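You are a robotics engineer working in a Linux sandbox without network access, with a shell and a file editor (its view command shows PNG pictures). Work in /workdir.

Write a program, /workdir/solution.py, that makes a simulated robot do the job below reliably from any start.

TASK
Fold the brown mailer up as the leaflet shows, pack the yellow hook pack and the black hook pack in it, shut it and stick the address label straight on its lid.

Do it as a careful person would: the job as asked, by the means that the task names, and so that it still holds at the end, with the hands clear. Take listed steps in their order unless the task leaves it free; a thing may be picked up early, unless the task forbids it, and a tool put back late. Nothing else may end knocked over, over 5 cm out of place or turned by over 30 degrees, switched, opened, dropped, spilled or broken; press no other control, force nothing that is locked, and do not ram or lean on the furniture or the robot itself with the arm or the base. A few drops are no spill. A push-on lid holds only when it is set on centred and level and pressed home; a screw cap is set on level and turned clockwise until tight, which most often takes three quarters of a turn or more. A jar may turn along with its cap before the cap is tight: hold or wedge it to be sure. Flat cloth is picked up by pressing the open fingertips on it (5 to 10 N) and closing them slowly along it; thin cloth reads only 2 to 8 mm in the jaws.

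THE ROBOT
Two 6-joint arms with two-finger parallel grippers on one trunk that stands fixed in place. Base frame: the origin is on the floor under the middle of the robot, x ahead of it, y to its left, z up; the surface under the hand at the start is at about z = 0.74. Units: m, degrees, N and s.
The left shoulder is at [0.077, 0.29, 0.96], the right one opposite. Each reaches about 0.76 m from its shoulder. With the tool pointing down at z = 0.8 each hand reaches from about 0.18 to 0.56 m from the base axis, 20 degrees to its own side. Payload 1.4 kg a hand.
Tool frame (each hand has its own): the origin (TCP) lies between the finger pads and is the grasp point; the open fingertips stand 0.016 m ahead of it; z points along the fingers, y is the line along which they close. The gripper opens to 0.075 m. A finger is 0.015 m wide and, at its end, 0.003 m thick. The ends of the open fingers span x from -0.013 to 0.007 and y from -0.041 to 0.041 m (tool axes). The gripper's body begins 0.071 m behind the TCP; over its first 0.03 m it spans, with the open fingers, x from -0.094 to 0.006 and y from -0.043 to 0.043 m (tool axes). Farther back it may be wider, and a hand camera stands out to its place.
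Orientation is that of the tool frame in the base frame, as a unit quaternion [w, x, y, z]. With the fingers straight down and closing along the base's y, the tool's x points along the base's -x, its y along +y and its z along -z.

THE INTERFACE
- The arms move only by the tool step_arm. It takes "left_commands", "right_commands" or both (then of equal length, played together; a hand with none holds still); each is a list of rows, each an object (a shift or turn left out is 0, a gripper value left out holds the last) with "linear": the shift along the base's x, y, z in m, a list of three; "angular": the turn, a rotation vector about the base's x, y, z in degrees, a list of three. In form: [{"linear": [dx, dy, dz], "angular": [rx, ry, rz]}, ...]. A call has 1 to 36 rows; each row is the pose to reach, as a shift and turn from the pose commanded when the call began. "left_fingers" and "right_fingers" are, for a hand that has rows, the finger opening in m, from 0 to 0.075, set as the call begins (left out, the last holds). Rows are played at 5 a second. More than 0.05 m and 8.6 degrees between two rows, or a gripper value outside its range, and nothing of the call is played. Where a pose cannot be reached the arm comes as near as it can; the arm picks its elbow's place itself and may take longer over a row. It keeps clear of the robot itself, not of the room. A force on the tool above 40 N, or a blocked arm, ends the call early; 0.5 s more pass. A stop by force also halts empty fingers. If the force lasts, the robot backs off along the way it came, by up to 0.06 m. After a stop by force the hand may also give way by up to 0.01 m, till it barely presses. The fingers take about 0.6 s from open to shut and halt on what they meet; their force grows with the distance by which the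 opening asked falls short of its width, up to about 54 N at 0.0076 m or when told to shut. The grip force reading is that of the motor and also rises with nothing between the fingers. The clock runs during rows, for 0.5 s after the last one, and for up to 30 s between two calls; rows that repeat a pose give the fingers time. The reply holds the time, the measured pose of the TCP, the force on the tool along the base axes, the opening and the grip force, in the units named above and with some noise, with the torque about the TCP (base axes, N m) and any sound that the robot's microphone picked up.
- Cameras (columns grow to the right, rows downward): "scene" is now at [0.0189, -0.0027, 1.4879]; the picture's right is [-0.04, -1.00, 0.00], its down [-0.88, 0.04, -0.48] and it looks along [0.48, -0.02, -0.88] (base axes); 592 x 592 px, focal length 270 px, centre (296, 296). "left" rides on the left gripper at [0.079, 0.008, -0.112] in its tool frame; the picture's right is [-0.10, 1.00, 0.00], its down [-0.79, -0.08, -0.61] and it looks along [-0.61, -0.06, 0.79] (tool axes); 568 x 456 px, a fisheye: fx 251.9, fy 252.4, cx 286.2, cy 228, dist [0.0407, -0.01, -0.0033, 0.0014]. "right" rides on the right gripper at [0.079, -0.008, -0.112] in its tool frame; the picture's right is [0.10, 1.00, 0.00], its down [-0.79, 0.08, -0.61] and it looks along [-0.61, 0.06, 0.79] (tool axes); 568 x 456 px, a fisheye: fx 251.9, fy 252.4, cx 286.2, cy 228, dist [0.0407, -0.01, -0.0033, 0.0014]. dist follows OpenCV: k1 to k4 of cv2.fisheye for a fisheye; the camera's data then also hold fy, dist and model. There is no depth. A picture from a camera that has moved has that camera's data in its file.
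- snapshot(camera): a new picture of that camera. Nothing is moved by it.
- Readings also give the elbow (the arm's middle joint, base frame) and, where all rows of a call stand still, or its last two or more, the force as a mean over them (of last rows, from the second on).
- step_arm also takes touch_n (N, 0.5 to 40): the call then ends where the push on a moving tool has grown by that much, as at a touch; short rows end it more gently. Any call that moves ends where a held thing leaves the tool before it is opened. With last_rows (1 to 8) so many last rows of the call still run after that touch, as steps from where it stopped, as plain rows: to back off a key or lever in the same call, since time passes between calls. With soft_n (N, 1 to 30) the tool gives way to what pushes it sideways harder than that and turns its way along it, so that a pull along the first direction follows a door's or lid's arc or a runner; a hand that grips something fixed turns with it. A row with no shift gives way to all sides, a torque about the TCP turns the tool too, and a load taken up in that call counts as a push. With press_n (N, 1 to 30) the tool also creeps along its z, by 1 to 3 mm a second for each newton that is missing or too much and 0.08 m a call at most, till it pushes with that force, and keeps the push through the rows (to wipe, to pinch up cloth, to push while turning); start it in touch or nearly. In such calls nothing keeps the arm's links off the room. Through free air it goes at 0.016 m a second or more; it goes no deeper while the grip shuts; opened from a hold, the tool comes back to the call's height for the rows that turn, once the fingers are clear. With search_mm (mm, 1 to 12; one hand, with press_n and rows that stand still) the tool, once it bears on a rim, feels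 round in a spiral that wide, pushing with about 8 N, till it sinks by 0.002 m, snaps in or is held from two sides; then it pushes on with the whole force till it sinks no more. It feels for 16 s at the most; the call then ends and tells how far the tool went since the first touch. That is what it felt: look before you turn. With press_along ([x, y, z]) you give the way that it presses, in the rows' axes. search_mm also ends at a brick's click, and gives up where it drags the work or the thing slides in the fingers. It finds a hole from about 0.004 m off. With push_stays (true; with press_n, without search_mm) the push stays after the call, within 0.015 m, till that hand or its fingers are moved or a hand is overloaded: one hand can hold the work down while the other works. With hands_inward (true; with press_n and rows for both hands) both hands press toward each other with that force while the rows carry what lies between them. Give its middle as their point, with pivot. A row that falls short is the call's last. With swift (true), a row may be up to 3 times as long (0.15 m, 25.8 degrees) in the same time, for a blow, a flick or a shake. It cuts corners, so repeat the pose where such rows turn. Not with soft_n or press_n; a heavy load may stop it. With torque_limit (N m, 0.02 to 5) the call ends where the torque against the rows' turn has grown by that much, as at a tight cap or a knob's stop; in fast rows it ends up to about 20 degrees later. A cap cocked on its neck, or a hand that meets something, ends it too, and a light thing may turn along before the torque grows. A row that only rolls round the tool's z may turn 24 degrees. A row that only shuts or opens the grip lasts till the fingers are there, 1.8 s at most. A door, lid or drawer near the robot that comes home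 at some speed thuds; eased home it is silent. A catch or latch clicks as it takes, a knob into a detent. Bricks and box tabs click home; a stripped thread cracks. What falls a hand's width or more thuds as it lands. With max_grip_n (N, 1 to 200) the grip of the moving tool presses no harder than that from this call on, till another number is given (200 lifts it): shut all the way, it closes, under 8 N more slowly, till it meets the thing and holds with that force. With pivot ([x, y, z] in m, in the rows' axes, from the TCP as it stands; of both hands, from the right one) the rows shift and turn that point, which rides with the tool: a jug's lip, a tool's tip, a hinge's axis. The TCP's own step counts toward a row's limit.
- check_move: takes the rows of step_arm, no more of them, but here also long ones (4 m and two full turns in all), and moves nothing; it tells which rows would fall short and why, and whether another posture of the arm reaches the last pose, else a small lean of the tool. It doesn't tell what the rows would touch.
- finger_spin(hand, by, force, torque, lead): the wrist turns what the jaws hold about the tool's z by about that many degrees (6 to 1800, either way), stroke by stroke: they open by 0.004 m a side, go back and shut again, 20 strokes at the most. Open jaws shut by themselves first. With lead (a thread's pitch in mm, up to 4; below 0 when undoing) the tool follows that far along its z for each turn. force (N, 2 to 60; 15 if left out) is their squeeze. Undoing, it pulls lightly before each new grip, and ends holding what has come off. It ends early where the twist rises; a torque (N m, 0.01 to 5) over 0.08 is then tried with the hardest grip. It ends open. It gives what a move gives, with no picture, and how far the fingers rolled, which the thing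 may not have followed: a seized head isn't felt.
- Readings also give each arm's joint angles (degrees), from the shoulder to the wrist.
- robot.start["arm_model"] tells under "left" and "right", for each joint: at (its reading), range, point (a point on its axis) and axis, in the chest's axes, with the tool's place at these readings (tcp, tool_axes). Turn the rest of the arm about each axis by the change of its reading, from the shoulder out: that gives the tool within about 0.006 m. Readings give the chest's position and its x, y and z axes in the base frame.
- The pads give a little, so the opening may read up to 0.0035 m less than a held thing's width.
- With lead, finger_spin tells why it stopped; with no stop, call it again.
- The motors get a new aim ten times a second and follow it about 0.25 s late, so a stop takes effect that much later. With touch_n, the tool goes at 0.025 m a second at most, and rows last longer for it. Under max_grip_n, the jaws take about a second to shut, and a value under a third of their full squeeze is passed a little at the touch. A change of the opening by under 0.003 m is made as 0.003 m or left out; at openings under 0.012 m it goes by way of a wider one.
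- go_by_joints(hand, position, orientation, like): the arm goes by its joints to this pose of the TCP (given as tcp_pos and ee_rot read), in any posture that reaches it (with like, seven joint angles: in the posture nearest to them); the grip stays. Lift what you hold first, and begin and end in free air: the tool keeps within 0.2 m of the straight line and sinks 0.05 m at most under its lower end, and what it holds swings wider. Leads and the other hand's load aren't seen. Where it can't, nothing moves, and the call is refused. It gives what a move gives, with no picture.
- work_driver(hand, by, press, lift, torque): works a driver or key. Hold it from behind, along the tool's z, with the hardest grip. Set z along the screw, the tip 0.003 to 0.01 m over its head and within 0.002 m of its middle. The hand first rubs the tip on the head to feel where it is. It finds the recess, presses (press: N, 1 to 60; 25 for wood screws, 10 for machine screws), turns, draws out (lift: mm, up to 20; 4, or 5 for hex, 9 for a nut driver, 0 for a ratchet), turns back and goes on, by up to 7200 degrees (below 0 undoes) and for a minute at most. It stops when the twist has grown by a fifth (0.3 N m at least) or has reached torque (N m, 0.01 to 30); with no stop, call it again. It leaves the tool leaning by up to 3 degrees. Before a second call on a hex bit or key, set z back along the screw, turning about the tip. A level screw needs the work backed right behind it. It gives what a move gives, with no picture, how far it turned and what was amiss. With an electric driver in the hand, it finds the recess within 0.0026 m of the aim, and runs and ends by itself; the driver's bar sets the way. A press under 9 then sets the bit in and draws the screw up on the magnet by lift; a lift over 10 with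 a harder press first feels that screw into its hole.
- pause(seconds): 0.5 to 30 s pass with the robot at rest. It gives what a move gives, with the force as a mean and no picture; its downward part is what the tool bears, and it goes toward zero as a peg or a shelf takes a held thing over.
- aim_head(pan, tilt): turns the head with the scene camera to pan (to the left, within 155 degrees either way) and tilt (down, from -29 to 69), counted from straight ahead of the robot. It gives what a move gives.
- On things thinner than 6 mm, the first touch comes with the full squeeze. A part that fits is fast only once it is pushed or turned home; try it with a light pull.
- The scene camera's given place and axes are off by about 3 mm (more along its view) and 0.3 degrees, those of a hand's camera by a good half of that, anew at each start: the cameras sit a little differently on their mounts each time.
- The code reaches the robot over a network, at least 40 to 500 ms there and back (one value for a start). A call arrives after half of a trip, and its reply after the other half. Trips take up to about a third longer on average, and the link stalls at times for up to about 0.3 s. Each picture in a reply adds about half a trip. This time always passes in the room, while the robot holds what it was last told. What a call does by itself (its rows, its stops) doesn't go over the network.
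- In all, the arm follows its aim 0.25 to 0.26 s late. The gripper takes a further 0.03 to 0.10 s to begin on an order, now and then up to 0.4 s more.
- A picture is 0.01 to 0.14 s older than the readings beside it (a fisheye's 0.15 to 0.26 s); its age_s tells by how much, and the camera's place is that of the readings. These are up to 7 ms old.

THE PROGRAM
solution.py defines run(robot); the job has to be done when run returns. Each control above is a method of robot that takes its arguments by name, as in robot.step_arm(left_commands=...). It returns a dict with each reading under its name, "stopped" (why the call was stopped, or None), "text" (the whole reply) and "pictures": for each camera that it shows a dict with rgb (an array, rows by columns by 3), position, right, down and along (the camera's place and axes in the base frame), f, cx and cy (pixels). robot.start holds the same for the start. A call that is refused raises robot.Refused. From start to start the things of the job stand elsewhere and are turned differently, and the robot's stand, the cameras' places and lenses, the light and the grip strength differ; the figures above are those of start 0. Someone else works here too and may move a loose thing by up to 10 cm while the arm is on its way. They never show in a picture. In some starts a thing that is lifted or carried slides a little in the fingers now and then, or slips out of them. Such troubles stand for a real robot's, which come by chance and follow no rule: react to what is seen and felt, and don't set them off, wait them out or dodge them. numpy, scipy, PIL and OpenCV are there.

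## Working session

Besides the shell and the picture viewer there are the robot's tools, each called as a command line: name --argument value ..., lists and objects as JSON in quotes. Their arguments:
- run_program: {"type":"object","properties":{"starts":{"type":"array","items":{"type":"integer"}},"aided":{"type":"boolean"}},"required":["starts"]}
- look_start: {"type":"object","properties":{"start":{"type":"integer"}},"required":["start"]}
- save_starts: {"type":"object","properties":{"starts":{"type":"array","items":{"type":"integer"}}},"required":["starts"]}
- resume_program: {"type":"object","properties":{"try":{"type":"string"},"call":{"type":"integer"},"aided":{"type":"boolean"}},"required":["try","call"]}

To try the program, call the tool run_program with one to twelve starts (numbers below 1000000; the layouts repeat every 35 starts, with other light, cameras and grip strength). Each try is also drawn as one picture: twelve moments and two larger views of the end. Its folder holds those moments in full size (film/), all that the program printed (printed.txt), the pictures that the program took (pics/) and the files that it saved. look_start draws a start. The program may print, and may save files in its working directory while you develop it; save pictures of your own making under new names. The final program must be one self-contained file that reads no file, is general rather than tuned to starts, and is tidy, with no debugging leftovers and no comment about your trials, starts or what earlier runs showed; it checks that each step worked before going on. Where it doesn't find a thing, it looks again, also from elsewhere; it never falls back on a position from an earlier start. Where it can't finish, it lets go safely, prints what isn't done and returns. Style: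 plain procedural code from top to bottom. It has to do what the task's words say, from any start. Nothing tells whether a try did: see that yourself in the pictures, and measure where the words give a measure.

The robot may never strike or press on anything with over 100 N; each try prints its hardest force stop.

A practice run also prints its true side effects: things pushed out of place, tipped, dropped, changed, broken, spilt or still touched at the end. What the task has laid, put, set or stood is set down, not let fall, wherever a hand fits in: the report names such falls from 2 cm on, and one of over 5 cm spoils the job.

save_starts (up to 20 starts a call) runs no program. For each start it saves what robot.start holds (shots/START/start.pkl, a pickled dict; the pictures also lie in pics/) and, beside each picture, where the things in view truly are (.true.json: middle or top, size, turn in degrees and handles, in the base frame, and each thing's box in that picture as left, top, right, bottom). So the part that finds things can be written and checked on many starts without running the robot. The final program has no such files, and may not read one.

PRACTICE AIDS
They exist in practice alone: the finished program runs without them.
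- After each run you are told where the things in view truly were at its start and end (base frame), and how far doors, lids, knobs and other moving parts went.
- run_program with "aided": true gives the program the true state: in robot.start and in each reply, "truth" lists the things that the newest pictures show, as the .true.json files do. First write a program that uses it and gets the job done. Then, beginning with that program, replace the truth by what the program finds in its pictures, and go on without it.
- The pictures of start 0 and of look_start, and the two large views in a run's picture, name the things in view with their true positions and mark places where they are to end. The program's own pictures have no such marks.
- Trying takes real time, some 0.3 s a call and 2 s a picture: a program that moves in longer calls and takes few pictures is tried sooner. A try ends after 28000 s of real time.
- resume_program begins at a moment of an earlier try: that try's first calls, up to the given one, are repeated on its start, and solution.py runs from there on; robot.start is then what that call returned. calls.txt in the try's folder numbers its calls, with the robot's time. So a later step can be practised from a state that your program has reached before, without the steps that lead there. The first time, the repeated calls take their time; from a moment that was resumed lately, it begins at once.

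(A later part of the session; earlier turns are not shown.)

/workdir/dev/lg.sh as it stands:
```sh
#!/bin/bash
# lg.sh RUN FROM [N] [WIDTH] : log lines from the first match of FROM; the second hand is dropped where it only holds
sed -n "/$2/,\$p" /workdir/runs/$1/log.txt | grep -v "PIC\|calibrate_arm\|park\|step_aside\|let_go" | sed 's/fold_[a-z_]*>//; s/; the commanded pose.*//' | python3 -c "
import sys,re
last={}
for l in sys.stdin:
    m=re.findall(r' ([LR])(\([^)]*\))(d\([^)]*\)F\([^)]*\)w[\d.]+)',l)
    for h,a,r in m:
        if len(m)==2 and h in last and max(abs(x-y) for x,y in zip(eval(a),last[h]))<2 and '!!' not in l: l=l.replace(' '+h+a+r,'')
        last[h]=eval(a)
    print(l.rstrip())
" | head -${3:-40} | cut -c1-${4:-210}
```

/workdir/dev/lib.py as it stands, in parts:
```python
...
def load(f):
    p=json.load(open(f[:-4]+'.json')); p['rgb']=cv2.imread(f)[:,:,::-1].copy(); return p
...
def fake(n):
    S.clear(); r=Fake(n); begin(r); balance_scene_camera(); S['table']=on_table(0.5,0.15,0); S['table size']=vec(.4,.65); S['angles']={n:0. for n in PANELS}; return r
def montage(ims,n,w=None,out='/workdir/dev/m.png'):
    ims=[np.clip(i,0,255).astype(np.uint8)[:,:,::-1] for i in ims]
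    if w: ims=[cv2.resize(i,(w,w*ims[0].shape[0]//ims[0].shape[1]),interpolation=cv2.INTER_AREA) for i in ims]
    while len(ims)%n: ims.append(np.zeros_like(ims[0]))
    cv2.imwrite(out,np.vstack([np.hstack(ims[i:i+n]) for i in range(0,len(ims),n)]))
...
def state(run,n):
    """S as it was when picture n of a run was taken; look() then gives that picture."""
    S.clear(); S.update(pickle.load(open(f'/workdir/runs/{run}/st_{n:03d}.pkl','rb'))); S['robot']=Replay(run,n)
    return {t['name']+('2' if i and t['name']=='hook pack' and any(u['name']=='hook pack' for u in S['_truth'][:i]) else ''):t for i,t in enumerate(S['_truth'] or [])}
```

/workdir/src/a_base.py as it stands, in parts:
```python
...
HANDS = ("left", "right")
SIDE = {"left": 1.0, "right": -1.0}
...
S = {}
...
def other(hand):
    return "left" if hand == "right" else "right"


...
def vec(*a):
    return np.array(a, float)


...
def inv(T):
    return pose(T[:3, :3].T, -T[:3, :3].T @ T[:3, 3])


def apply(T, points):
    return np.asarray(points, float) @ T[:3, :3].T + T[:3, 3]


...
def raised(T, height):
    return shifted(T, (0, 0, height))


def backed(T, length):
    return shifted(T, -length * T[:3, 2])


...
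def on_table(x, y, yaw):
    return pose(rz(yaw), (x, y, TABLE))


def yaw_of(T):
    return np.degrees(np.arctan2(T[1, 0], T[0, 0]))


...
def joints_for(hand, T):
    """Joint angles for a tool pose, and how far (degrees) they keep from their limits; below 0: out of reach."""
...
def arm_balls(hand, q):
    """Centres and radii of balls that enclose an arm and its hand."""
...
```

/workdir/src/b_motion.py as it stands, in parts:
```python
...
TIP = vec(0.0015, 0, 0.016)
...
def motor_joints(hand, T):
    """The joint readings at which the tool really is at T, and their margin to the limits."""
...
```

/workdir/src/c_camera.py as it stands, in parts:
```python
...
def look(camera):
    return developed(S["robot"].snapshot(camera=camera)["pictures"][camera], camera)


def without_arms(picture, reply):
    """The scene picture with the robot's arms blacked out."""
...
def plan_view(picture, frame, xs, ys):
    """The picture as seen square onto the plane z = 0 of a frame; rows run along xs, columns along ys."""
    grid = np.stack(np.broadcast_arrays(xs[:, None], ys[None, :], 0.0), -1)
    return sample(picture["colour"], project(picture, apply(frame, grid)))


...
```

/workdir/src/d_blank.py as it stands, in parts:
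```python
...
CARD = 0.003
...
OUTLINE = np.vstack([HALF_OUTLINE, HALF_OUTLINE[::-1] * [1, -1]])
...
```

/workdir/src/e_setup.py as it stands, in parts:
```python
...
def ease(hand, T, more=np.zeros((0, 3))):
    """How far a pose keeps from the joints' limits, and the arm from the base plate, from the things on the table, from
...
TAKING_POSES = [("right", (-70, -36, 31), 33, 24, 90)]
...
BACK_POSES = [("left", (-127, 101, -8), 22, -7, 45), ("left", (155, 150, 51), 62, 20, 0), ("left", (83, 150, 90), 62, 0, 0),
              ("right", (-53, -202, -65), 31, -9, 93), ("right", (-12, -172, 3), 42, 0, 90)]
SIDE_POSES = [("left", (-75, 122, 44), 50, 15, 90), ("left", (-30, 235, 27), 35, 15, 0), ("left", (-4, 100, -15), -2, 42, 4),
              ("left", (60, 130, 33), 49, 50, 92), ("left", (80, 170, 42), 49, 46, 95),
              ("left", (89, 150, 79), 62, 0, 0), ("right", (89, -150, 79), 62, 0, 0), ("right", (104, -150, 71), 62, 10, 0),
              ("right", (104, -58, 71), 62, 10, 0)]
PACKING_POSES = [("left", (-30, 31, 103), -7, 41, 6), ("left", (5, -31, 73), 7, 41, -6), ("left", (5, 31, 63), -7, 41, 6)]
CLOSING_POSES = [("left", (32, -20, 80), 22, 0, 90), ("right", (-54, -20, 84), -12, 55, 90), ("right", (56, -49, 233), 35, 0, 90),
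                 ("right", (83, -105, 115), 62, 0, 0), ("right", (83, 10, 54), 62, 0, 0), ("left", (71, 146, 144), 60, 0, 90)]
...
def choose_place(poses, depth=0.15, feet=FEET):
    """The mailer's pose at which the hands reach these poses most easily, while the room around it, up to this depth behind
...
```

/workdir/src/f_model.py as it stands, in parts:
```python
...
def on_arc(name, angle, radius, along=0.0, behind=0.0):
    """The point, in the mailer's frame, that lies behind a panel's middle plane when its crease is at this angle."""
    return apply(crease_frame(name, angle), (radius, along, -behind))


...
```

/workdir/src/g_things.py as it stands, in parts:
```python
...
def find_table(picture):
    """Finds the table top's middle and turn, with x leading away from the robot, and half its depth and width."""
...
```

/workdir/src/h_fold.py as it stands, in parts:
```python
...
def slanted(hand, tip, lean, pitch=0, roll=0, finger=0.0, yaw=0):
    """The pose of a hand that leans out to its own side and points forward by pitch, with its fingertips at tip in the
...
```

```bash
cd /workdir && cat dev/dry2.py; sed -n '/^def arm_balls/,/^def [a-z]/p' src/a_base.py
```

```text
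# dry run of the whole job on synthetic surveys: least margins per stage
exec(open('/workdir/dev/lib.py').read())
import os,inspect
from multiprocessing import Pool
def truths(s):
    D={}
    for f in glob.glob(f'/workdir/shots/{s}/pics/*.true.json'):
        t=json.load(open(f))
        for x in (t if isinstance(t,list) else t.get('things',t)): D[x['name'],tuple(x.get('centre',()))]=x
    return list(D.values())
def synth(s):
    r=fake(s); pic=without_arms(look('scene'),r.start); T=truths(s); get=lambda n:[x for x in T if x['name']==n]
    b=get('brown mailer'); S['box']=on_table(*b[0]['centre'][:2],b[0]['yaw']+90) if b else find_blank(pic)
    S['table colour']=table_colour(pic); xs,ys=np.arange(-.1,1.3,.01),np.arange(-.8,1.2,.01); rgb=plan_view(pic,on_table(0,0,0),xs,ys); top=S['table colour']
    m=((np.abs(rgb/(rgb.sum(-1,keepdims=True)+1)-top/top.sum()).max(-1)<0.025)&(rgb.sum(-1)>0.62*top.sum()))*1.; G=np.stack(np.broadcast_arrays(xs[:,None],ys,TABLE),-1)
    v=np.where(m>0,1,-.3*is_seen(rgb)); yaw=45 if s in(4,15,27) else 0; Q=apply(pose(rz(-yaw)),G)
    c=max(((x,y) for x in (np.arange(.56,.72,.01) if yaw else np.arange(.515,.75,.05)) for y in (np.arange(-.15,.3,.01) if yaw else np.arange(-.02,.2,.05))),key=lambda c:v[(abs(Q[...,0]-c[0])<.325)&(abs(Q[...,1]-c[1])<.55)].sum())
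    S['table']=on_table(*(rz(yaw)@(*c,0))[:2],yaw); S['table size']=vec(.322,.546); L=apply(inv(S['table']),G)
    wh=(rgb.min(-1)>1.25*top.max())&(L[...,0]>.13)&(L[...,0]<.3)&(abs(L[...,1])<.5)&(warmth(rgb)<.06); ly=np.median(L[wh][:,1]) if wh.sum()>30 else 0
    O=[G[(L[...,0]>.13)&(L[...,0]<.29)&(abs(L[...,1]-ly)<.215)]+(0,0,.08)]; packs=[on_table(*x['centre'][:2],x['yaw']) for x in get('hook pack')]
    l=get('address label'); l=l[0] if l else dict(centre=[.5,-.3],yaw=-90); lab=raised(on_table(*l['centre'][:2],l['yaw']+90),.075)
    F=apply(inv(lab),G); P=G[(F[...,0]>-.02)&(F[...,0]<.1)&(abs(F[...,1])<.06)]; O+=[P+(0,0,.08),P[::2]*(1.11,1.11,1)+(0,0,.08),apply(lab,np.linspace(LABEL,np.roll(LABEL,1,0),5).reshape(-1,3))]
    for p in packs: F=apply(inv(p),G); O.append(G[(abs(F[...,0])<.042)&(abs(F[...,1])<.03)]+(0,0,.018))
    S['obstacles']=np.vstack(O); S.pop('robot'); S['reply']={k:v for k,v in S['reply'].items() if k!='pictures'}
    return dict(S),packs,lab
REC=[]; LAST=[0]; ON=[0]; _mj,_wu,_move,_drag,_cp=motor_joints,wind_up,move,drag,choose_place
def motor_joints(h,T):
    q,m=joints_for(h,T); LAST[0]=m; return q,m
def terms(h,q,w):
    c,r=arm_balls(h,q); cw=arm_balls(h,q+w)[0] if w.any() else c
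    plate=((cw[10:]*(1,SIDE[h],1)-PLATE).max(1)-0.8*r[10:]).min()
    x,y,_=(apply(inv(S['table']),c[4:])+np.r_[S['table size']*(1,-1),0]).T
    wall=(np.minimum(-y,np.hypot((x-0.04).clip(0),(-0.09-y).clip(0)))-np.r_[0.098,r[5:]+0.018]).min()
    o=c[10:-2,None]-S['obstacles']; o[...,2]=o[...,2].clip(0)
    return dict(j=LAST[0],plate=500*plate,wall=500*wall,obs=500*(np.linalg.norm(o,axis=2).min(1)-r[10:-2]).min())
def wind_up(h,q,f):
    w=_wu(h,q,f)
    if ON[0]:
        k,e=min(terms(h,q,w).items(),key=lambda t:t[1]); REC.append((e,k,h[0],ON[0],STAGE[0],tuple(int(v) for v in apply(inv(S['box'])@arm_frames(h,q)[4],TIP)*1000)))
    return w
def move(*a,**k):
    ON[0]='>'.join([f.function for f in inspect.stack(0)[1:5] if f.function not in('work','<lambda>','keep_trying','run')][:2][::-1]); _move(*a,**k); ON[0]=0
    if 'lock_side' in [f.function for f in inspect.stack(0)[1:4]]:
        S['n']=S.get('n',0)+1; S['clicks']=int(S['side']=='right' or S['n']>5)
def play(c,**k): S['command'].update({h:r[-1] for h,r in c.items()})
def nothing(*a,**k): pass
renew_command=settle=insist=look=balance_hand_camera=locate_blank=survey=without_arms=nothing
def sight_blank(h,b): S['sights'][h].append(1)
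def tool(h): return S['aim'][h]
def opening(h): return dict(roll_side=.009,take_pack=.047,carry_in=.047,crease_wing=.006).get(inspect.stack(0)[1].function,.002)
def track(*a,**k):
    if S['angles']['back']>30 and S['angles']['front']<80: S['angles']['front']=50
    if S['angles']['back']==88 and not S.get('side'): S['angles']['back']=80
    return .9
def require(c,t):
    if not c and 'cannot reach' not in t: raise Failed(t)
def drag(goal):
    PL.append('d'); before=len(REC); _drag(goal); tw=yaw_of(inv(S['box'])@goal); two=len({r[2] for r in REC[before:] if r[3].endswith('drag')})==2
    S['box']=goal@pose(rz((np.clip(tw,-50,50) if two else 0)-tw))
def choose_place(*a,**k):
    B,bad=_cp(*a,**k); return B,bad
def find_pack(c,p): return PK.get(c)
def fit_pack(p,T): return T,1
def find_label(p): return LAB[0]
def fit_label(p,T,*a): return T,1
def fit_solids(*a,**k): return np.zeros(3),1
def packed(): return dict(IN)
_pd,_dp,_tp=put_down,draw_pack,take_pack
def take_pack(h,c,p,g): _tp(h,c,p,g); S['g']=c,g
def put_down(h,T,w):
    _pd(h,T,w); c,g=S['g']; P=T@inv(g); S['obstacles']=S['obstacles'][np.linalg.norm((S['obstacles']-PK[c][:3,3])[:,:2],axis=1)>.06]
    if w<.06: IN[c]=(inv(S['box'])@P)[1,3]; del PK[c]
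    else: PK[c]=on_table(P[0,3],P[1,3],yaw_of(P)); PL.append('turn')
def draw_pack(h,p,o):
    _dp(h,p,o); c=[k for k in PK if PK[k] is p][0]; d=apply(S['aim'][h],TIP)-p[:3,3]; d[2]=0; PK[c]=shifted(p,d+unit(d)*.04); PL.append('draw')
STAGE=['']; PK={}; IN={}; LAB=[0]; PL=[]; clear_hands=begin=nothing
def keep_trying(step,*a):
    STAGE[0]='_'.join((step.__name__,)+a).replace('fold_','').replace('put_in_','')
    try: step(*a)
    except Failed as e: PL.append(f'FAILED {e}')
    if step in(fold_front_wall,fold_back_wall,fold_side,fold_flap): PL.append('(%.0f,%.0f,%.0f)'%(*S['box'][:2,3]*100,yaw_of(S['box'])))
def one(s):
    d,packs,lab=SYN[s]; S.clear(); S.update(pickle.loads(pickle.dumps(d))); REC.clear(); PL.clear(); IN.clear(); PK.clear(); PK.update(zip(PACK_VOTES,(packs*2)[:2])); LAB[0]=lab
    park(*HANDS); REC.clear(); run(None); W={}
    for r in sorted(REC): W.setdefault((r[4],r[2]),r)
    return f'{s} '+''.join(PL)+''.join(f'\n    {r[0]:.0f} {r[1]} {r[2]} {r[4]}:{r[3]} {r[5]}' for r in W.values() if r[0]<LIM)
if not os.path.exists('/workdir/dev/syn.pkl'):
    g={}; exec(open('/workdir/dev/dry2.py').read().split('REC=[]')[0],g); pickle.dump([g['synth'](s) for s in range(35)],open('/workdir/dev/syn.pkl','wb'))
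SYN=pickle.load(open('/workdir/dev/syn.pkl','rb')); LIM=float(os.environ.get('LIM',-2))
if __name__=='__main__':
    with Pool(2) as P:
        for o in P.imap(one,[int(a) for a in sys.argv[1:]] or range(35)): print(o,flush=True)
def arm_balls(hand, q):
    """Centres and radii of balls that enclose an arm and its hand."""
    shoulder, elbow, link, wrist, tool = arm_frames(hand, q)
    upper = [apply(shoulder, (0, 0, z)) for z in (0, 0.07, 0.13, 0.2, UPPER)]
    fore = [apply(elbow, (x, 0, 0.06)) for x in (0.06, 0.11, 0.16, 0.2, 0.245)]
    housing = apply(link, [(0, 0, 0), (0, 0, -WRIST), (0.055, 0, -WRIST), (0.055, 0, -0.03)])
    gripper = apply(tool, [(-0.044, 0, -0.125), (-0.044, 0, -0.085), (0.08, 0, -0.112), (0.035, 0, -0.12), (0.045, 0, -0.065),
                           (-0.04, 0, -0.04), (0, 0, -0.01)])
    return np.vstack(upper + fore + [housing, gripper]), np.r_[[0.06] * 5, [0.05] * 5, [0.04] * 4, 0.06, 0.06, 0.03, 0.03, 0.005, 0.05, 0.04]


def read_pose(reply, hand):
```

```bash
cd /workdir && dev/lg.sh 102_start26 "^78 " 8 260; grep -n "^82 \|^83 " runs/102_start26/log.txt | cut -c1-420; sed -n '82,84p' runs/102_start26/calls.txt | cut -c1-300; cat dev/lib.py
```

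```text
   track 0.98 box-3,+1,+1 front 17/-999 at [335.6  94.2] 11
79 hold>hop L(48,40,28)d(-1,0,-1)F(0,0,3)w0.0 |  box-3,+1,+1
80 raise_front_wall>hold L(48,40,3)d(-0,-3,4)F(2,-2,27)w0.0 |  box-3,+1,+1
81 raise_front_wall>hop R(-93,-25,52)d(-0,-1,-1)F(-3,-3,2)w65.9 |  box-3,+1,+1
82 raise_front_wall L(48,40,3)d(2,-4,5)F(1,0,27)w0.0 R(-45,-25,53)d(-54,-3,-13)F(1,1,1)w65.9 |  box-3,+1,+1 !! right hand out of reach, approached as far as the arm can: row 2 (row 2: the arm would meet the robot's body; short by 0.012 m and 0.0 degrees)
83 raise_front_wall L(48,40,3)d(2,-4,5)F(2,-0,26)w0.0 R(-45,-25,53)d(-54,-3,-13)F(-1,-1,2)w65.9 |  box-3,+1,+1 !! right hand out of reach, approached as far as the arm can: row 1 (row 1: the arm would meet the robot's body; short by 0.01 m and 0.0 degrees)
FAILED Failed('a move was cut short: the pose is out of reach') F=18 rfe=25
84 clear_hands L(43,45,-4)d(2,-5,8)F(-2,1,3)w0.0 |  box-3,+1,+1
85:82 fold_front_wall>raise_front_wall L(48,40,3)d(2,-4,5)F(1,0,27)w0.0 R(-45,-25,53)d(-54,-3,-13)F(1,1,1)w65.9 |  box-3,+1,+1 !! right hand out of reach, approached as far as the arm can: row 2 (row 2: the arm would meet the robot's body; short by 0.012 m and 0.0 degrees)
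86:83 fold_front_wall>raise_front_wall L(48,40,3)d(2,-4,5)F(2,-0,26)w0.0 R(-45,-25,53)d(-54,-3,-13)F(-1,-1,2)w65.9 |  box-3,+1,+1 !! right hand out of reach, approached as far as the arm can: row 1 (row 1: the arm would meet the robot's body; short by 0.01 m and 0.0 degrees)
82 194.3 s step_arm
83 195.2 s step_arm
84 196.6 s step_arm
import sys,glob,pickle,time,json
exec(''.join(open(f).read() for f in sorted(glob.glob('/workdir/src/[a-y]_*.py'))))
np.set_printoptions(precision=1, suppress=True, linewidth=200)
def load(f):
    p=json.load(open(f[:-4]+'.json')); p['rgb']=cv2.imread(f)[:,:,::-1].copy(); return p
class Fake:
    def __init__(s,n): s.start=pickle.load(open(f'/workdir/shots/{n}/start.pkl','rb')); s.pic=s.start['pictures']
    def snapshot(s,camera): return {'pictures':s.pic}
def fake(n):
    S.clear(); r=Fake(n); begin(r); balance_scene_camera(); S['table']=on_table(0.5,0.15,0); S['table size']=vec(.4,.65); S['angles']={n:0. for n in PANELS}; return r
def montage(ims,n,w=None,out='/workdir/dev/m.png'):
    ims=[np.clip(i,0,255).astype(np.uint8)[:,:,::-1] for i in ims]
    if w: ims=[cv2.resize(i,(w,w*ims[0].shape[0]//ims[0].shape[1]),interpolation=cv2.INTER_AREA) for i in ims]
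    while len(ims)%n: ims.append(np.zeros_like(ims[0]))
    cv2.imwrite(out,np.vstack([np.hstack(ims[i:i+n]) for i in range(0,len(ims),n)]))
def overlay(picture,solids,centre,radius,text=''):
    rgb,pixels=gaze(picture,centre,radius); im=(255*(np.clip(rgb,0,255)/255)**0.7).astype(np.uint8).copy()
    m=silhouette(solids,pixels,rgb.shape[:2]); im[(cv2.dilate(m,np.ones((3,3)))-m)>0]=(255,0,0)
    cv2.putText(im,text,(4,16),0,0.5,(255,255,0),1); return im
def box_solids():
    pl=placings(); return [apply(S['box']@pl[n],c) for n,(_,_,c) in PANELS.items()]

class Replay:
    def __init__(s,run,n):
        s.run=run; k=sorted(glob.glob(f'/workdir/runs/{run}/st_*.pkl')).index(f'/workdir/runs/{run}/st_{n:03d}.pkl')
        num=lambda f:int(f.split('/')[-1].split('_')[0]); L=sorted(glob.glob(f'/workdir/runs/{run}/pics/*.png'),key=num); s.f=L[len(L)-len(glob.glob(f'/workdir/runs/{run}/st_*.pkl')):][k]
    def snapshot(s,camera): return {'pictures':{camera:load(s.f)}}
def state(run,n):
    """S as it was when picture n of a run was taken; look() then gives that picture."""
    S.clear(); S.update(pickle.load(open(f'/workdir/runs/{run}/st_{n:03d}.pkl','rb'))); S['robot']=Replay(run,n)
    return {t['name']+('2' if i and t['name']=='hook pack' and any(u['name']=='hook pack' for u in S['_truth'][:i]) else ''):t for i,t in enumerate(S['_truth'] or [])}
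```

```bash
cd /workdir && ls runs/102_start26/*.pkl | tail -22 | tr '\n' ' '; cat > dev/t1.py <<'E'
exec(open('/workdir/dev/lib.py').read())
f=sorted(glob.glob('/workdir/runs/102_start26/st_*.pkl'))
n=[int(x[-7:-4]) for x in f]; n=max(k for k in n if k<80)
state('102_start26',n); print(n,S['box'][:2,3],yaw_of(S['box']),S['angles']['front'])
for h in HANDS:
  print(h,[round(ease(h,slanted(h,(-0.088,SIDE[h]*0.028,z),25,8,90)),1) for z in (.014,.085)], ease(other(h), slanted(other(h), (0.048, SIDE[h] * -0.04, 0.085), 40)))
hand='right'; S['angles']['front']=17; along=.03; width=.066
finger_at = lambda point, lean=25, pitch=8: slanted(hand, point, lean, pitch, 90, -width / 2)
at_edge = lambda a, out=0.0: backed(finger_at(on_arc("front", a, 0.061, along, 0.0015) - (out, 0, 0)), -0.011)
for dz in (.04,.03,.02,.01,0):
  T=raised(at_edge(17,.012),dz); q,m=motor_joints(hand,T); print(dz,apply(inv(S['box'])@T,TIP)*1000,q,m,ease(hand,T))
c,r=arm_balls(hand,q); print(np.c_[c*1000,r*1000][7:].round())
E
python3 dev/t1.py; grep -h "meet the robot" runs/*/log.txt | sed 's/.*!! //' | wc -l
```

```text
runs/102_start26/st_014.pkl runs/102_start26/st_018.pkl runs/102_start26/st_019.pkl runs/102_start26/st_021.pkl runs/102_start26/st_023.pkl runs/102_start26/st_029.pkl runs/102_start26/st_034.pkl runs/102_start26/st_036.pkl runs/102_start26/st_038.pkl runs/102_start26/st_040.pkl runs/102_start26/st_042.pkl runs/102_start26/st_044.pkl runs/102_start26/st_047.pkl runs/102_start26/st_049.pkl runs/102_start26/st_051.pkl runs/102_start26/st_054.pkl runs/102_start26/st_056.pkl runs/102_start26/st_059.pkl runs/102_start26/st_078.pkl runs/102_start26/st_096.pkl runs/102_start26/st_113.pkl runs/102_start26/st_118.pkl 78 [0.3 0.1] 11.226328295602455 19
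left [np.float64(5.5), np.float64(13.5)] 51.22059361324527
right [np.float64(14.5), np.float64(15.4)] 48.052648030644896
0.04 [-93.2 -25.4  52.6] [ 64.8  22.3 119.2   8.6  80.8 -35.8] 55.8256820667863 12.544273627275178
0.03 [-93.2 -25.4  42.6] [ 64.8  23.8 119.9   6.4  80.8 -35.7] 55.096538226300694 12.104159784454303
0.02 [-93.2 -25.4  32.6] [ 64.8  25.3 120.5   4.3  80.8 -35.7] 54.45487044334833 11.715419191186578
0.01 [-93.2 -25.4  22.6] [ 64.8  26.9 121.1   2.1  80.8 -35.7] 53.90151577873105 11.71541919118655
0 [-93.2 -25.4  12.6] [ 64.9  28.5 121.6   0.   80.8 -35.7] 53.437250565310904 11.715419191186564
[[ 178.  -48. 1083.   50.]
 [ 187.  -30. 1049.   50.]
 [ 196.  -10. 1010.   50.]
 [ 196.  -10. 1010.   40.]
 [ 212.   23.  945.   40.]
 [ 232.   66.  973.   40.]
 [ 223.   47. 1011.   40.]
 [ 214.   45.  910.   60.]
 [ 217.   65.  876.   60.]
 [ 245.  -53.  839.   30.]
 [ 234.  -19.  867.   30.]
 [ 240.    1.  816.    5.]
 [ 221.   85.  835.   50.]
 [ 232.   67.  790.   40.]]
63
```

```bash
cd /workdir && cat > dev/t1.py <<'E'
exec(open('/workdir/dev/lib.py').read())
f=sorted(glob.glob('/workdir/runs/102_start19/st_*.pkl'))
n=[int(x[-7:-4]) for x in f]; print(n)
n=n[-8]
state('102_start19',n); print(n,S['box'][:2,3]*1000,yaw_of(S['box']),S['table'][:2,3]*1000,yaw_of(S['table']),S['table size']*1000)
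pic=look('scene') 
xs,ys=np.arange(0.1,1.1,.002),np.arange(-.6,.8,.002)
state('102_start19',[int(x[-7:-4]) for x in f][1]); p0=look('scene'); state('102_start19',n)
im=np.clip(plan_view(p0,on_table(0,0,0),xs,ys),0,255).astype(np.uint8).copy()
px=lambda p:(int((p[1]+.6)/.002),int((p[0]-.1)/.002))
for p in S['obstacles']: cv2.circle(im,px(p),1,(255,0,0) if p[2]>.79 else (255,255,0),-1)
c=apply(S['table'],np.c_[S['table size']*vec((1,1),(1,-1),(-1,-1),(-1,1)),np.zeros(4)])
cv2.polylines(im,[np.array([px(p) for p in c])],True,(0,255,0))
cv2.polylines(im,[np.array([px(p) for p in apply(S['box'],np.c_[OUTLINE[:,:2],np.zeros(len(OUTLINE))])])],True,(255,0,255))
montage([im[::-1,::-1]],1)
E
python3 dev/t1.py; grep "track\|=====\|FAILED" runs/102_start19/log.txt | cut -c1-120
```

```text
[2, 3, 4, 6, 8, 9, 11, 13, 16, 17, 19, 20, 22, 24, 30, 35, 40, 45, 50, 52, 54, 56, 58, 60, 63, 65, 67, 69, 71, 73, 92, 101, 115, 122, 133, 147, 158, 172, 183, 186]
115 [455.7  98.4] 14.474435959591627 [702.5  35. ] -1.4033418597069752e-14 [322.5 545. ]
===== survey t=0 
===== fold_front_wall t=6 
92 track>track PIC scene
   track 0.97 box-0,-2,-0 front 15/-999 at [490.3 111.4] 5
101 track>track PIC scene
   track 0.98 box-1,-2,-0 front 46/-999 at [490.7 111.2] 5
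===== fold_back_wall t=249 rfe=25
115 track>track PIC scene
   track 0.92 box+0,-3,+1 at [457.2  92.2] 13
122 track>track PIC scene
   track 0.96 box-2,-2,-0 back 43/-999 at [459.1  90.7] 13
133 track>track PIC scene
   track 0.98 box-1,-2,+0 front 48/-999 back 45/-999 lid -8/-999 at [456.9  58.7] 2
FAILED Failed('the left arm cannot reach its pose') F=49 rfe=25
147 track>track PIC scene
   track 0.98 box-1,-2,+0 front 48/-999 back 41/-999 lid -3/-999 at [457.6  60.1] 2
158 track>track PIC scene
   track 0.97 box-1,-2,+0 front 48/-999 back 43/-999 lid -5/-999 at [459.1  51.4] 2
FAILED Failed('the left arm cannot reach its pose') F=49 rfe=25
172 track>track PIC scene
   track 0.98 box-1,-3,+0 front 48/-999 back 33/-999 lid 9/-999 at [459.7  52.7] 2
183 track>track PIC scene
   track 0.97 box-2,-2,-0 front 48/-999 back 36/-999 lid 4/-999 at [458.6  49.4] 2
FAILED Failed('the left arm cannot reach its pose') F=49 rfe=25 lo=1
===== end t=402 cpu=25 F=49 rfe=25 lo=1
```

View /workdir/dev/m.png

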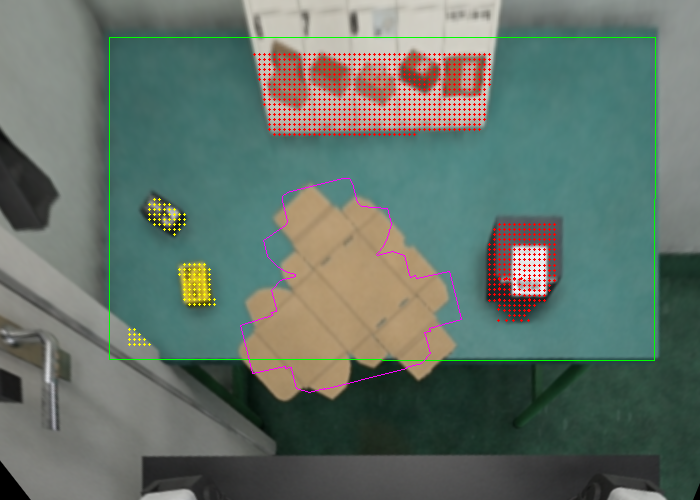

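```bash
cd /workdir && sed -n '/^def find_table/,/^def [a-z]/p' src/g_things.py; cat > dev/t1.py <<'E'
exec(open('/workdir/dev/lib.py').read())
SYN=pickle.load(open('/workdir/dev/syn.pkl','rb'))
ims=[]
for s in range(35):
    r=fake(s); pic=without_arms(look('scene'),r.start); S['box']=SYN[s][0]['box']; S['table colour']=SYN[s][0]['table colour']
    try:
        find_table(pic); T=S['table']; U=SYN[s][0]['table']
        print(s,'%.0f,%.0f,%.0f'%(*(T[:3,3]@T[:3,:2])*100-S['table size']*(100,-100),yaw_of(T)),'syn %.0f,%.0f'%tuple((U[:3,3]@U[:3,:2])*100-vec(32.2,-54.6)),end=' | ')
    except Exception as e: print(s,e,end=' | ')
E
python3 dev/t1.py
```

```text
def find_table(picture):
    """Finds the table top's middle and turn, with x leading away from the robot, and half its depth and width."""
    cell, top = 0.005, S["table colour"]
    xs, ys = np.arange(-0.3, 1.5, cell), np.arange(-0.9, 1.3, cell)
    rgb = plan_view(picture, on_table(0, 0, 0), xs, ys)
    mask = (np.abs(rgb / (rgb.sum(-1, keepdims=True) + 1) - top / top.sum()).max(-1) < 0.025) & (rgb.sum(-1) > 0.62 * top.sum())
    _, parts, stats, _ = cv2.connectedComponentsWithStats(cv2.morphologyEx(mask.astype(np.uint8), cv2.MORPH_OPEN, np.ones((7, 7))))
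    cells = np.argwhere((parts > 0) & (stats[parts, 4] * cell ** 2 > 0.01))
    require(len(cells), "the table is not in sight")
    (i, j), size, yaw = cv2.minAreaRect(cells)
    x, y, yaw = xs[0] + i * cell, ys[0] + j * cell, yaw + 90 * (size[0] > size[1])
    S["table"] = on_table(x, y, yaw + 180 * (rz(yaw)[:2, 0] @ (x, y) < 0))
    S["table size"] = np.sort(size) * cell / 2


def is_dark(rgb):
0 22,55,-1 syn 19,63 | 1 34,51,-0 syn 34,53 | 2 24,53,-0 syn 24,53 | 3 29,63,-0 syn 29,63 | 4 20,-14,79 syn 28,50 | 5 23,63,-0 syn 24,63 | 6 24,63,-0 syn 24,63 | 7 24,53,0 syn 24,58 | 8 28,58,0 syn 24,58 | 9 27,59,-8 syn 29,53 | 10 -2,70,-32 syn 19,58 | 11 28,51,-0 syn 29,58 | 12 24,58,-0 syn 24,58 | 13 28,58,0 syn 29,58 | 14 23,61,0 syn 19,63 | 15 31,29,67 syn 29,48 | 16 -5,85,-29 syn 19,68 | 17 29,68,-0 syn 29,68 | 18 24,54,-0 syn 24,58 | 19 19,26,-0 syn 19,53 | 20 28,48,0 syn 29,53 | 21 -20,64,-30 syn 19,58 | 22 24,64,-0 syn 24,63 | 23 -4,85,-29 syn 19,68 | 24 -8,87,-37 syn 29,63 | 25 24,59,-0 syn 24,63 | 26 20,68,-1 syn 19,68 | 27 14,-16,85 syn 34,49 | 28 -10,81,-42 syn 19,53 | 29 19,58,-0 syn 19,58 | 30 33,54,-0 syn 29,58 | 31 18,59,-1 syn 19,58 | 32 -6,83,-35 syn 19,58 | 33 19,58,0 syn 19,63 | 34 -4,86,-36 syn 24,58 | 
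```

```bash
cd /workdir && cat > dev/t1.py <<'E'
exec(open('/workdir/dev/lib.py').read())
SYN=pickle.load(open('/workdir/dev/syn.pkl','rb'))
ims=[]
for s in (10,16,19,21,28,34,4,15,27,9):
    r=fake(s); pic=without_arms(look('scene'),r.start); top=SYN[s][0]['table colour']
    cell=.005; xs, ys = np.arange(-0.3, 1.5, cell), np.arange(-0.9, 1.3, cell)
    rgb = plan_view(pic, on_table(0, 0, 0), xs, ys)
    mask = (np.abs(rgb / (rgb.sum(-1, keepdims=True) + 1) - top / top.sum()).max(-1) < 0.025) & (rgb.sum(-1) > 0.62 * top.sum())
    m=cv2.morphologyEx(mask.astype(np.uint8), cv2.MORPH_OPEN, np.ones((7, 7)))
    im=np.clip(rgb*1.3,0,255); im[m>0,0]=200; im=im[::-1,::-1].astype(np.uint8).copy(); cv2.putText(im,str(s),(4,26),0,1,(255,255,0),2); ims.append(im)
montage(ims,5,280)
E
python3 dev/t1.py; sed -n '/^def without_arms/,/^def [a-z]/p' src/c_camera.py
```

```text
def without_arms(picture, reply):
    """The scene picture with the robot's arms blacked out."""
    colour = picture["colour"].copy()
    for hand in HANDS:
        for centre, radius in zip(*arm_balls(hand, read_joints(reply, hand))):
            depth = apply(inv(picture["pose"]), centre)[2]
            if depth > 0.1:
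                cv2.circle(colour, [int(c) for c in project(picture, centre)], int(1.15 * radius * picture["f"] / depth), 0, -1)
    return dict(picture, colour=colour)


def is_seen(rgb):
```

View /workdir/dev/m.png

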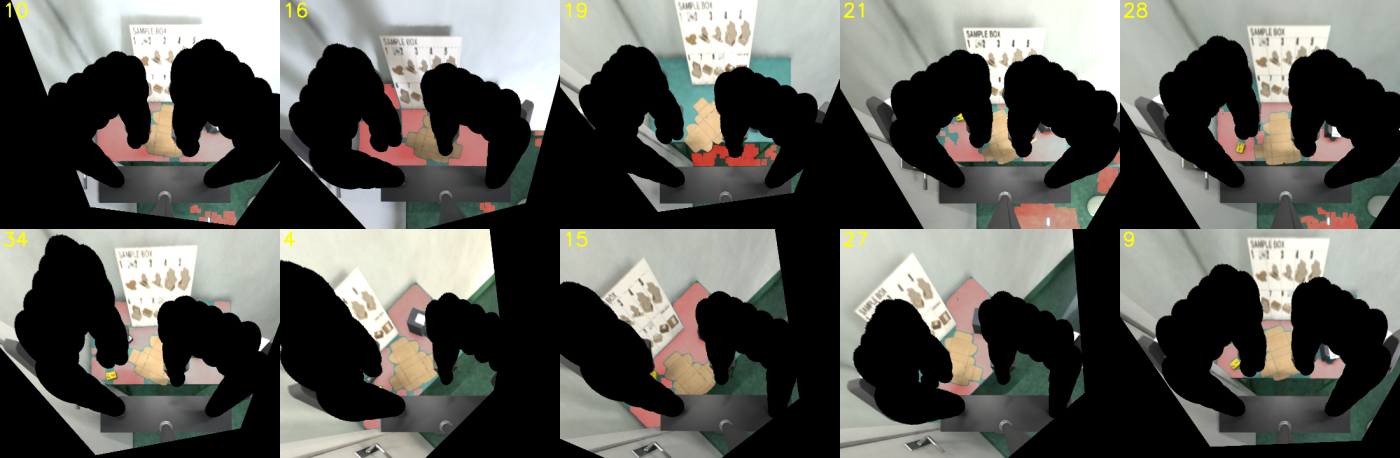

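```bash
cd /workdir && sed -n '/^def table_colour/,/^def find_table/p' src/g_things.py; grep -n "^OUTLINE" -A2 src/*.py | cut -c1-200; cat > dev/t1.py <<'E'
exec(open('/workdir/dev/lib.py').read())
state('102_start19',122); print(S['box'][:2,3]*1000,yaw_of(S['box']))
def show(P,poses):
    S['box']=P; print('%.0f %.0f %.0f'%(*P[:2,3]*1000,yaw_of(P)),[int(ease(h,slanted(h,vec(*t)/1000,*s))) for h,t,*s in poses])
B=S['box']
P,bad=choose_place(BACK_POSES + TAKING_POSES, 0.23); print(bad); show(P,BACK_POSES+TAKING_POSES)
for x in ((.44,.06,0),(.44,.12,0),(.445,.12,10),(.46,.12,20),(.44,.17,0),(.42,.12,0),(.42,.12,10)): show(on_table(*x),BACK_POSES+TAKING_POSES)
for nm,poses in (('side',SIDE_POSES),('pack',PACKING_POSES),('close',CLOSING_POSES)):
    S['box']=B; P,bad=choose_place(poses); print(nm,bad); show(P,poses)
E
python3 dev/t1.py; grep -n "choose_place" src/*.py | cut -c1-220
```

```text
src/d_blank.py:11:OUTLINE = np.vstack([HALF_OUTLINE, HALF_OUTLINE[::-1] * [1, -1]])
src/d_blank.py-12-
src/d_blank.py-13-
[457.2  92.2] 13.47176915824847
4.408206893289507
434 54 1 [37, 1, 10, -2, 0, 46]
440 60 0 [41, -21, -5, -1, 0, 48]
440 120 0 [41, -42, -30, 13, 0, 50]
445 120 10 [28, 2, 1, -12, -11, 51]
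460 120 20 [22, -8, -8, -13, -13, 49]
440 170 0 [35, -63, -48, 17, 15, 50]
420 120 0 [31, -27, -17, 23, 10, 40]
420 120 10 [15, 0, -2, -5, -11, 48]
side 4.090097780790586
443 83 5 [28, 0, 39, 7, 8, 11, 0, 0, 18]
pack 0.0002604919946313703
457 92 0 [49, 60, 60]
close 0.26114248360988923
437 58 -1 [36, 25, 10, 16, 31, 12]
src/e_setup.py:159:def choose_place(poses, depth=0.15, feet=FEET):
src/e_setup.py:182:    return choose_place(poses + TAKING_POSES, 0.3, np.vstack([FEET, (-0.095, SIDE[hand] * 0.15, 0)]))
src/h_fold.py:278:    bring_to(choose_place(BACK_POSES + TAKING_POSES, 0.23)[0])
src/i_walls.py:113:        hold_front_wall(other(hand), choose_place(SIDE_POSES if hand == "left" else mirrored(SIDE_POSES) + PACKING_POSES)[0])
src/k_lid.py:40:    hold_front_wall(hand, choose_place(CLOSING_POSES)[0])
src/m_job.py:53:        lift_lid(choose_place(LID_POSES + TAKING_POSES, 0.28)[0])
```

```bash
cd /workdir && dev/lg.sh 102_start19 "^123 " 22 200; grep -n "def table_colour" -A8 src/*.py | cut -c1-200
```

```text
123 pinch>hop R(-86,-71,68)d(0,1,0)F(-0,-1,3)w60.5 |  box-2,-2,-0
124 pinch_front_wall>pinch R(-70,-42,31)d(-2,-1,-1)F(-1,-2,2)w60.5 |  box-2,-2,-0
125 pinch>grip R(-70,-42,31)d(2,1,1)F(-2,-2,2)w2.3 | F=63 B=36 box+0,-3,-0 t2
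126 bring_to>hold_front_wall R(-58,-42,33)d(-0,0,-3)F(-5,-2,3)w2.3 | F=88 box-3,-4,-0
127 bring_to>hold_front_wall L(-0,210,130)d(-2,-1,-2)F(-4,0,-0)w30.1 R(-58,-42,35)d(6,5,4)F(3,1,-0)w2.3 | F=81 box+7,+3,+1 t5
128 bring_to>hold_front_wall R(-58,-42,33)d(2,2,-2)F(-2,-2,7)w2.3 | F=87 box-0,-4,-0
129 bring_to>release R(-58,-42,33)d(-1,-0,-5)F(-2,-2,1)w2.3 |  box-0,-3,-0
130 release>grip R(-58,-42,33)d(-2,-1,-5)F(-2,-1,0)w49.9 | F=49 box+16,-2,+1
131 bring_to>release R(-59,-76,83)d(-0,2,-1)F(3,3,-2)w49.9 |  box+16,-2,+1
   track 0.98 box-1,-2,+0 front 48/-999 back 45/-999 lid -8/-999 at [456.9  58.7] 2
134 hold>hop R(-12,-172,28)d(-2,1,1)F(1,-1,2)w69.7 |  box-1,-2,+0
135 raise_back_wall>hold R(-12,-172,3)d(5,3,8)F(-1,-1,20)w69.7 |  box-1,-2,+0
FAILED Failed('the left arm cannot reach its pose') F=49 rfe=25
136 clear_hands L(-15,211,129)d(-1,0,-1)F(-3,-0,-1)w30.1 |  box-1,-2,+0
137 clear_hands>grip L(-15,211,129)d(-0,0,-1)F(-4,0,-1)w50.1 |  box-1,-2,+0
138 clear_hands L(-27,224,176)d(-0,-1,-1)F(-0,-1,-3)w50.1 |  box-1,-2,+0
139 clear_hands L(-27,224,176)d(-1,-1,-1)F(1,-1,-2)w50.1 |  box-1,-2,+0
141 clear_hands R(-7,-168,11)d(-3,-0,-2)F(-2,-0,1)w69.7 |  box+0,-1,+0
142 clear_hands>grip R(-7,-168,11)d(-4,0,-3)F(-2,-1,1)w74.7 |  box+0,-1,+0
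143 clear_hands R(-32,-193,47)d(1,2,-2)F(4,2,-3)w74.7 |  box+0,-1,+0
144 clear_hands R(-32,-193,100)d(1,2,0)F(3,1,-1)w74.7 |  box+0,-1,+0
   track 0.98 box-1,-2,+0 front 48/-999 back 41/-999 lid -3/-999 at [457.6  60.1] 2
src/c_camera.py:99:def table_colour(picture):
src/c_camera.py-100-    """The colour of the table top around the blank."""
src/c_camera.py-101-    rgb = plan_view(picture, S["box"], np.arange(-0.1, 0.28, 0.005), np.arange(-0.22, 0.22, 0.005))
src/c_camera.py-102-    top = rgb[(redness(rgb) < -0.06) & (warmth(rgb) < -0.03)]
src/c_camera.py-103-    require(len(top) > 100, "the table top is not in sight")
src/c_camera.py-104-    return np.median(top, 0)
src/c_camera.py-105-
src/c_camera.py-106-
src/c_camera.py-107-def balance_hand_camera(hand):
```

```bash
cd /workdir && cat dev/clear.py | head -30; cat > dev/t1.py <<'E'
exec(open('/workdir/dev/lib.py').read())
for n in (101,115,122,133,147,158,172):
    t=state('102_start19',n); l=t.get('address label'); print(n,l and (l['centre'],l['yaw']))
state('102_start19',147)
for yaw in (0,15,-15,30,45):
    T=slanted("right", (-0.012, -0.172, CARD), 42, 0, 90, yaw=yaw); print(yaw,[int(ease('right',U)) for U in (T,raised(T,.04),raised(T,.08),backed(T,.05))])
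E
python3 dev/t1.py
```

```text
exec(open('/workdir/dev/col.py').read().split("if __name__")[0])
from scipy.optimize import differential_evolution
S.clear(); begin(Fake(0)); S['angles']={n:0. for n in PANELS}; S['box']=np.eye(4)
FING=FING[::2]; _P={}
def cloud(h,w):
    if (h,w) not in _P:
        p=parts(h,w); p['body']=p['body'][::3]; p['mot']=p['mot'][::3]; _P[h,w]=np.vstack(list(p.values())),sum(([k]*len(v) for k,v in p.items()),[])
    return _P[h,w]
def pdist(name,pts,changes=None):
    """distance of points to a convex panel"""
    c=PANELS[name][2][::2,:2]; q=apply(inv(placings(changes)[name]),pts); d=np.roll(c,-1,0)-c; n=np.c_[d[:,1],-d[:,0]]/np.linalg.norm(d,axis=1)[:,None]
    n*=np.sign(((c-c.mean(0))*n).sum(1))[:,None]; out=(q[:,:2]@n.T-(c*n).sum(1)).max(1); z=np.abs(q[:,2]-CARD/2)-CARD/2
    return np.where(out>0,np.hypot(out,z.clip(0)),z)*1000
def gap(h,T,w,name,changes=None,skip=0):
    P,lab=cloud(h,w); d=pdist(name,apply(T,P),changes)+1000*(P[:,2]>0.016-skip); i=d.argmin(); return d[i],lab[i],(P[i]*1000).round()
101 ([0.5, -0.232, 0.815], -91.0)
115 ([0.5, -0.232, 0.815], -91.0)
122 ([0.5, -0.232, 0.815], -91.0)
133 ([0.5, -0.232, 0.815], -91.0)
147 ([0.5, -0.232, 0.815], -91.0)
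158 ([0.5, -0.232, 0.815], -91.0)
172 ([0.273, -0.407, 1.209], -22.0)
0 [-13, -9, 9, 1]
15 [1, 5, 17, 8]
-15 [-13, -11, 7, -12]
30 [4, 17, 29, 12]
45 [7, 19, 35, 17]
```

```bash
cd /workdir && dev/lg.sh 102_start19 "^158 " 16 170; cat > dev/t1.py <<'E'
exec(open('/workdir/dev/lib.py').read())
state('102_start19',172); O=S['obstacles']; L=O[-20:]; print(L.min(0)*1000,L.max(0)*1000); print(S['error']['right'])
S['box']=on_table(.4591,.0514,2)
for yaw in (0,15,-15,30,45):
    T=slanted("right", (-0.012, -0.172, CARD), 42, 0, 90, yaw=yaw); print(yaw,[int(ease('right',U)) for U in (T,raised(T,.04),raised(T,.08),backed(T,.05))])
c,r=arm_balls('right',joints_for('right',T)[0]); print(np.c_[c*1000,r*1000][10:].round())
E
python3 dev/t1.py; cat dev/col.py | sed -n 1,22p | cut -c1-250
```

```text
   track 0.97 box-1,-2,+0 front 48/-999 back 43/-999 lid -5/-999 at [459.1  51.4] 2
159 hold>hop R(-12,-172,28)d(2,-1,-2)F(-1,-1,3)w69.7 |  box-1,-2,+0
160 raise_back_wall>hold R(-12,-172,3)d(8,3,8)F(-1,1,21)w69.5 |  box-1,-2,+0
FAILED Failed('the left arm cannot reach its pose') F=49 rfe=25
161 clear_hands L(-16,215,128)d(-0,-0,0)F(-1,0,0)w50.1 |  box-1,-2,+0
162 clear_hands>grip L(-16,215,128)d(-0,0,-1)F(-2,0,0)w70.2 |  box-1,-2,+0
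163 clear_hands L(-29,228,175)d(-1,-1,2)F(0,-0,-2)w70.2 |  box-1,-2,+0
164 clear_hands L(-29,228,175)d(-1,-1,2)F(0,-0,-2)w70.2 |  box-1,-2,+0
166 clear_hands R(-4,-169,11)d(-2,-1,-5)F(-6,-1,4)w69.5 |  box-0,-1,+0
167 clear_hands>grip R(-4,-169,11)d(-3,2,-4)F(-5,-0,2)w75.0 |  box-0,-1,+0
168 clear_hands R(-29,-193,47)d(-1,-0,0)F(4,1,-3)w75.0 |  box-0,-1,+0
169 clear_hands R(-29,-193,100)d(1,1,-1)F(0,0,-4)w75.0 |  box-0,-1,+0
   track 0.98 box-1,-3,+0 front 48/-999 back 33/-999 lid 9/-999 at [459.7  52.7] 2
173 pinch>hop R(-86,-71,68)d(1,1,1)F(1,1,4)w60.0 |  box-1,-3,+0
174 pinch_front_wall>pinch R(-70,-42,31)d(-1,1,-0)F(-2,-4,2)w60.0 |  box-1,-3,+0
175 pinch>grip R(-70,-42,31)d(1,3,1)F(-2,-3,1)w2.3 | F=62 box-1,-3,-1 t3
[ 458.2 -258.6  815. ] [ 543.8 -197.8  815. ]
[ 0.1  0.   2.4  0.3  2.3  0.7  0.5 -0.4  0.1 11.5  6.7  3.7 -0.  -0.1  0.1  2.1 -1.6 -2.7  0.6  0.2]
0 [-11, -8, 9, -1]
15 [-1, 4, 16, 7]
-15 [-13, -11, 7, -12]
30 [0, 14, 27, 10]
45 [4, 17, 34, 15]
[[ 349. -200.  967.   40.]
 [ 393. -185.  909.   40.]
 [ 434. -171.  943.   40.]
 [ 408. -180.  978.   40.]
 [ 412. -165.  878.   60.]
 [ 430. -146.  849.   60.]
 [ 355. -226.  786.   30.]
 [ 374. -206.  822.   30.]
 [ 394. -184.  774.    5.]
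 [ 449. -126.  812.   50.]
 [ 442. -133.  763.   40.]]
exec(open('/workdir/dev/lib.py').read())
import re
from scipy.spatial import cKDTree
def hull_pts(P,step=0.003):
    from scipy.spatial import ConvexHull
    P=np.array(P,float)/1000; H=ConvexHull(P); out=[]
    for s in H.simplices:
        a,b,c=P[s]; n=int(max(np.linalg.norm(b-a),np.linalg.norm(c-a),np.linalg.norm(c-b))/step)+1
        for i in range(n+1):
            for j in range(n+1-i): out.append(a+(b-a)*i/n+(c-a)*j/n)
    out=np.array(out); _,k=np.unique(np.round(out/step*1.5),axis=0,return_index=True); return out[k]
FING=hull_pts([(7,0,16),(-4,0,16),(7,3,16),(-4,3,16),(7,8,-10),(-45,0,-17),(-45,5,-17),(-90,0,-40),(-90,5,-40),(7,25,-52),(7,0,-71),(7,25,-71),(-90,0,-71),(-90,10,-71)])
BODY=hull_pts([(x,y,z) for x in(-94,6) for y in(-43,43) for z in(-71,-101)])
MOT=hull_pts([(-44+30*np.cos(a),30*np.sin(a),z) for a in np.arange(0,6.28,.5) for z in(-101,-190)])
def parts(h,w):
    CAM=hull_pts([(79+x,8*SIDE[h]+y,-112+z) for x in(-17,17) for y in(-17,17) for z in(-17,17)])
    return {'f+':FING+[0,w/2,0],'f-':FING*[1,-1,1]-[0,w/2,0],'body':BODY,'mot':MOT,'cam':CAM}
if __name__=='__main__':
  d=pickle.load(open('runs/014_start0/col.pkl','rb'))
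  res=[];free=[]
  for L,Lr,wl,wr,Ts,txt in d:
    m=re.search(r'\(row (\d+): the arm would meet the other',txt)
```

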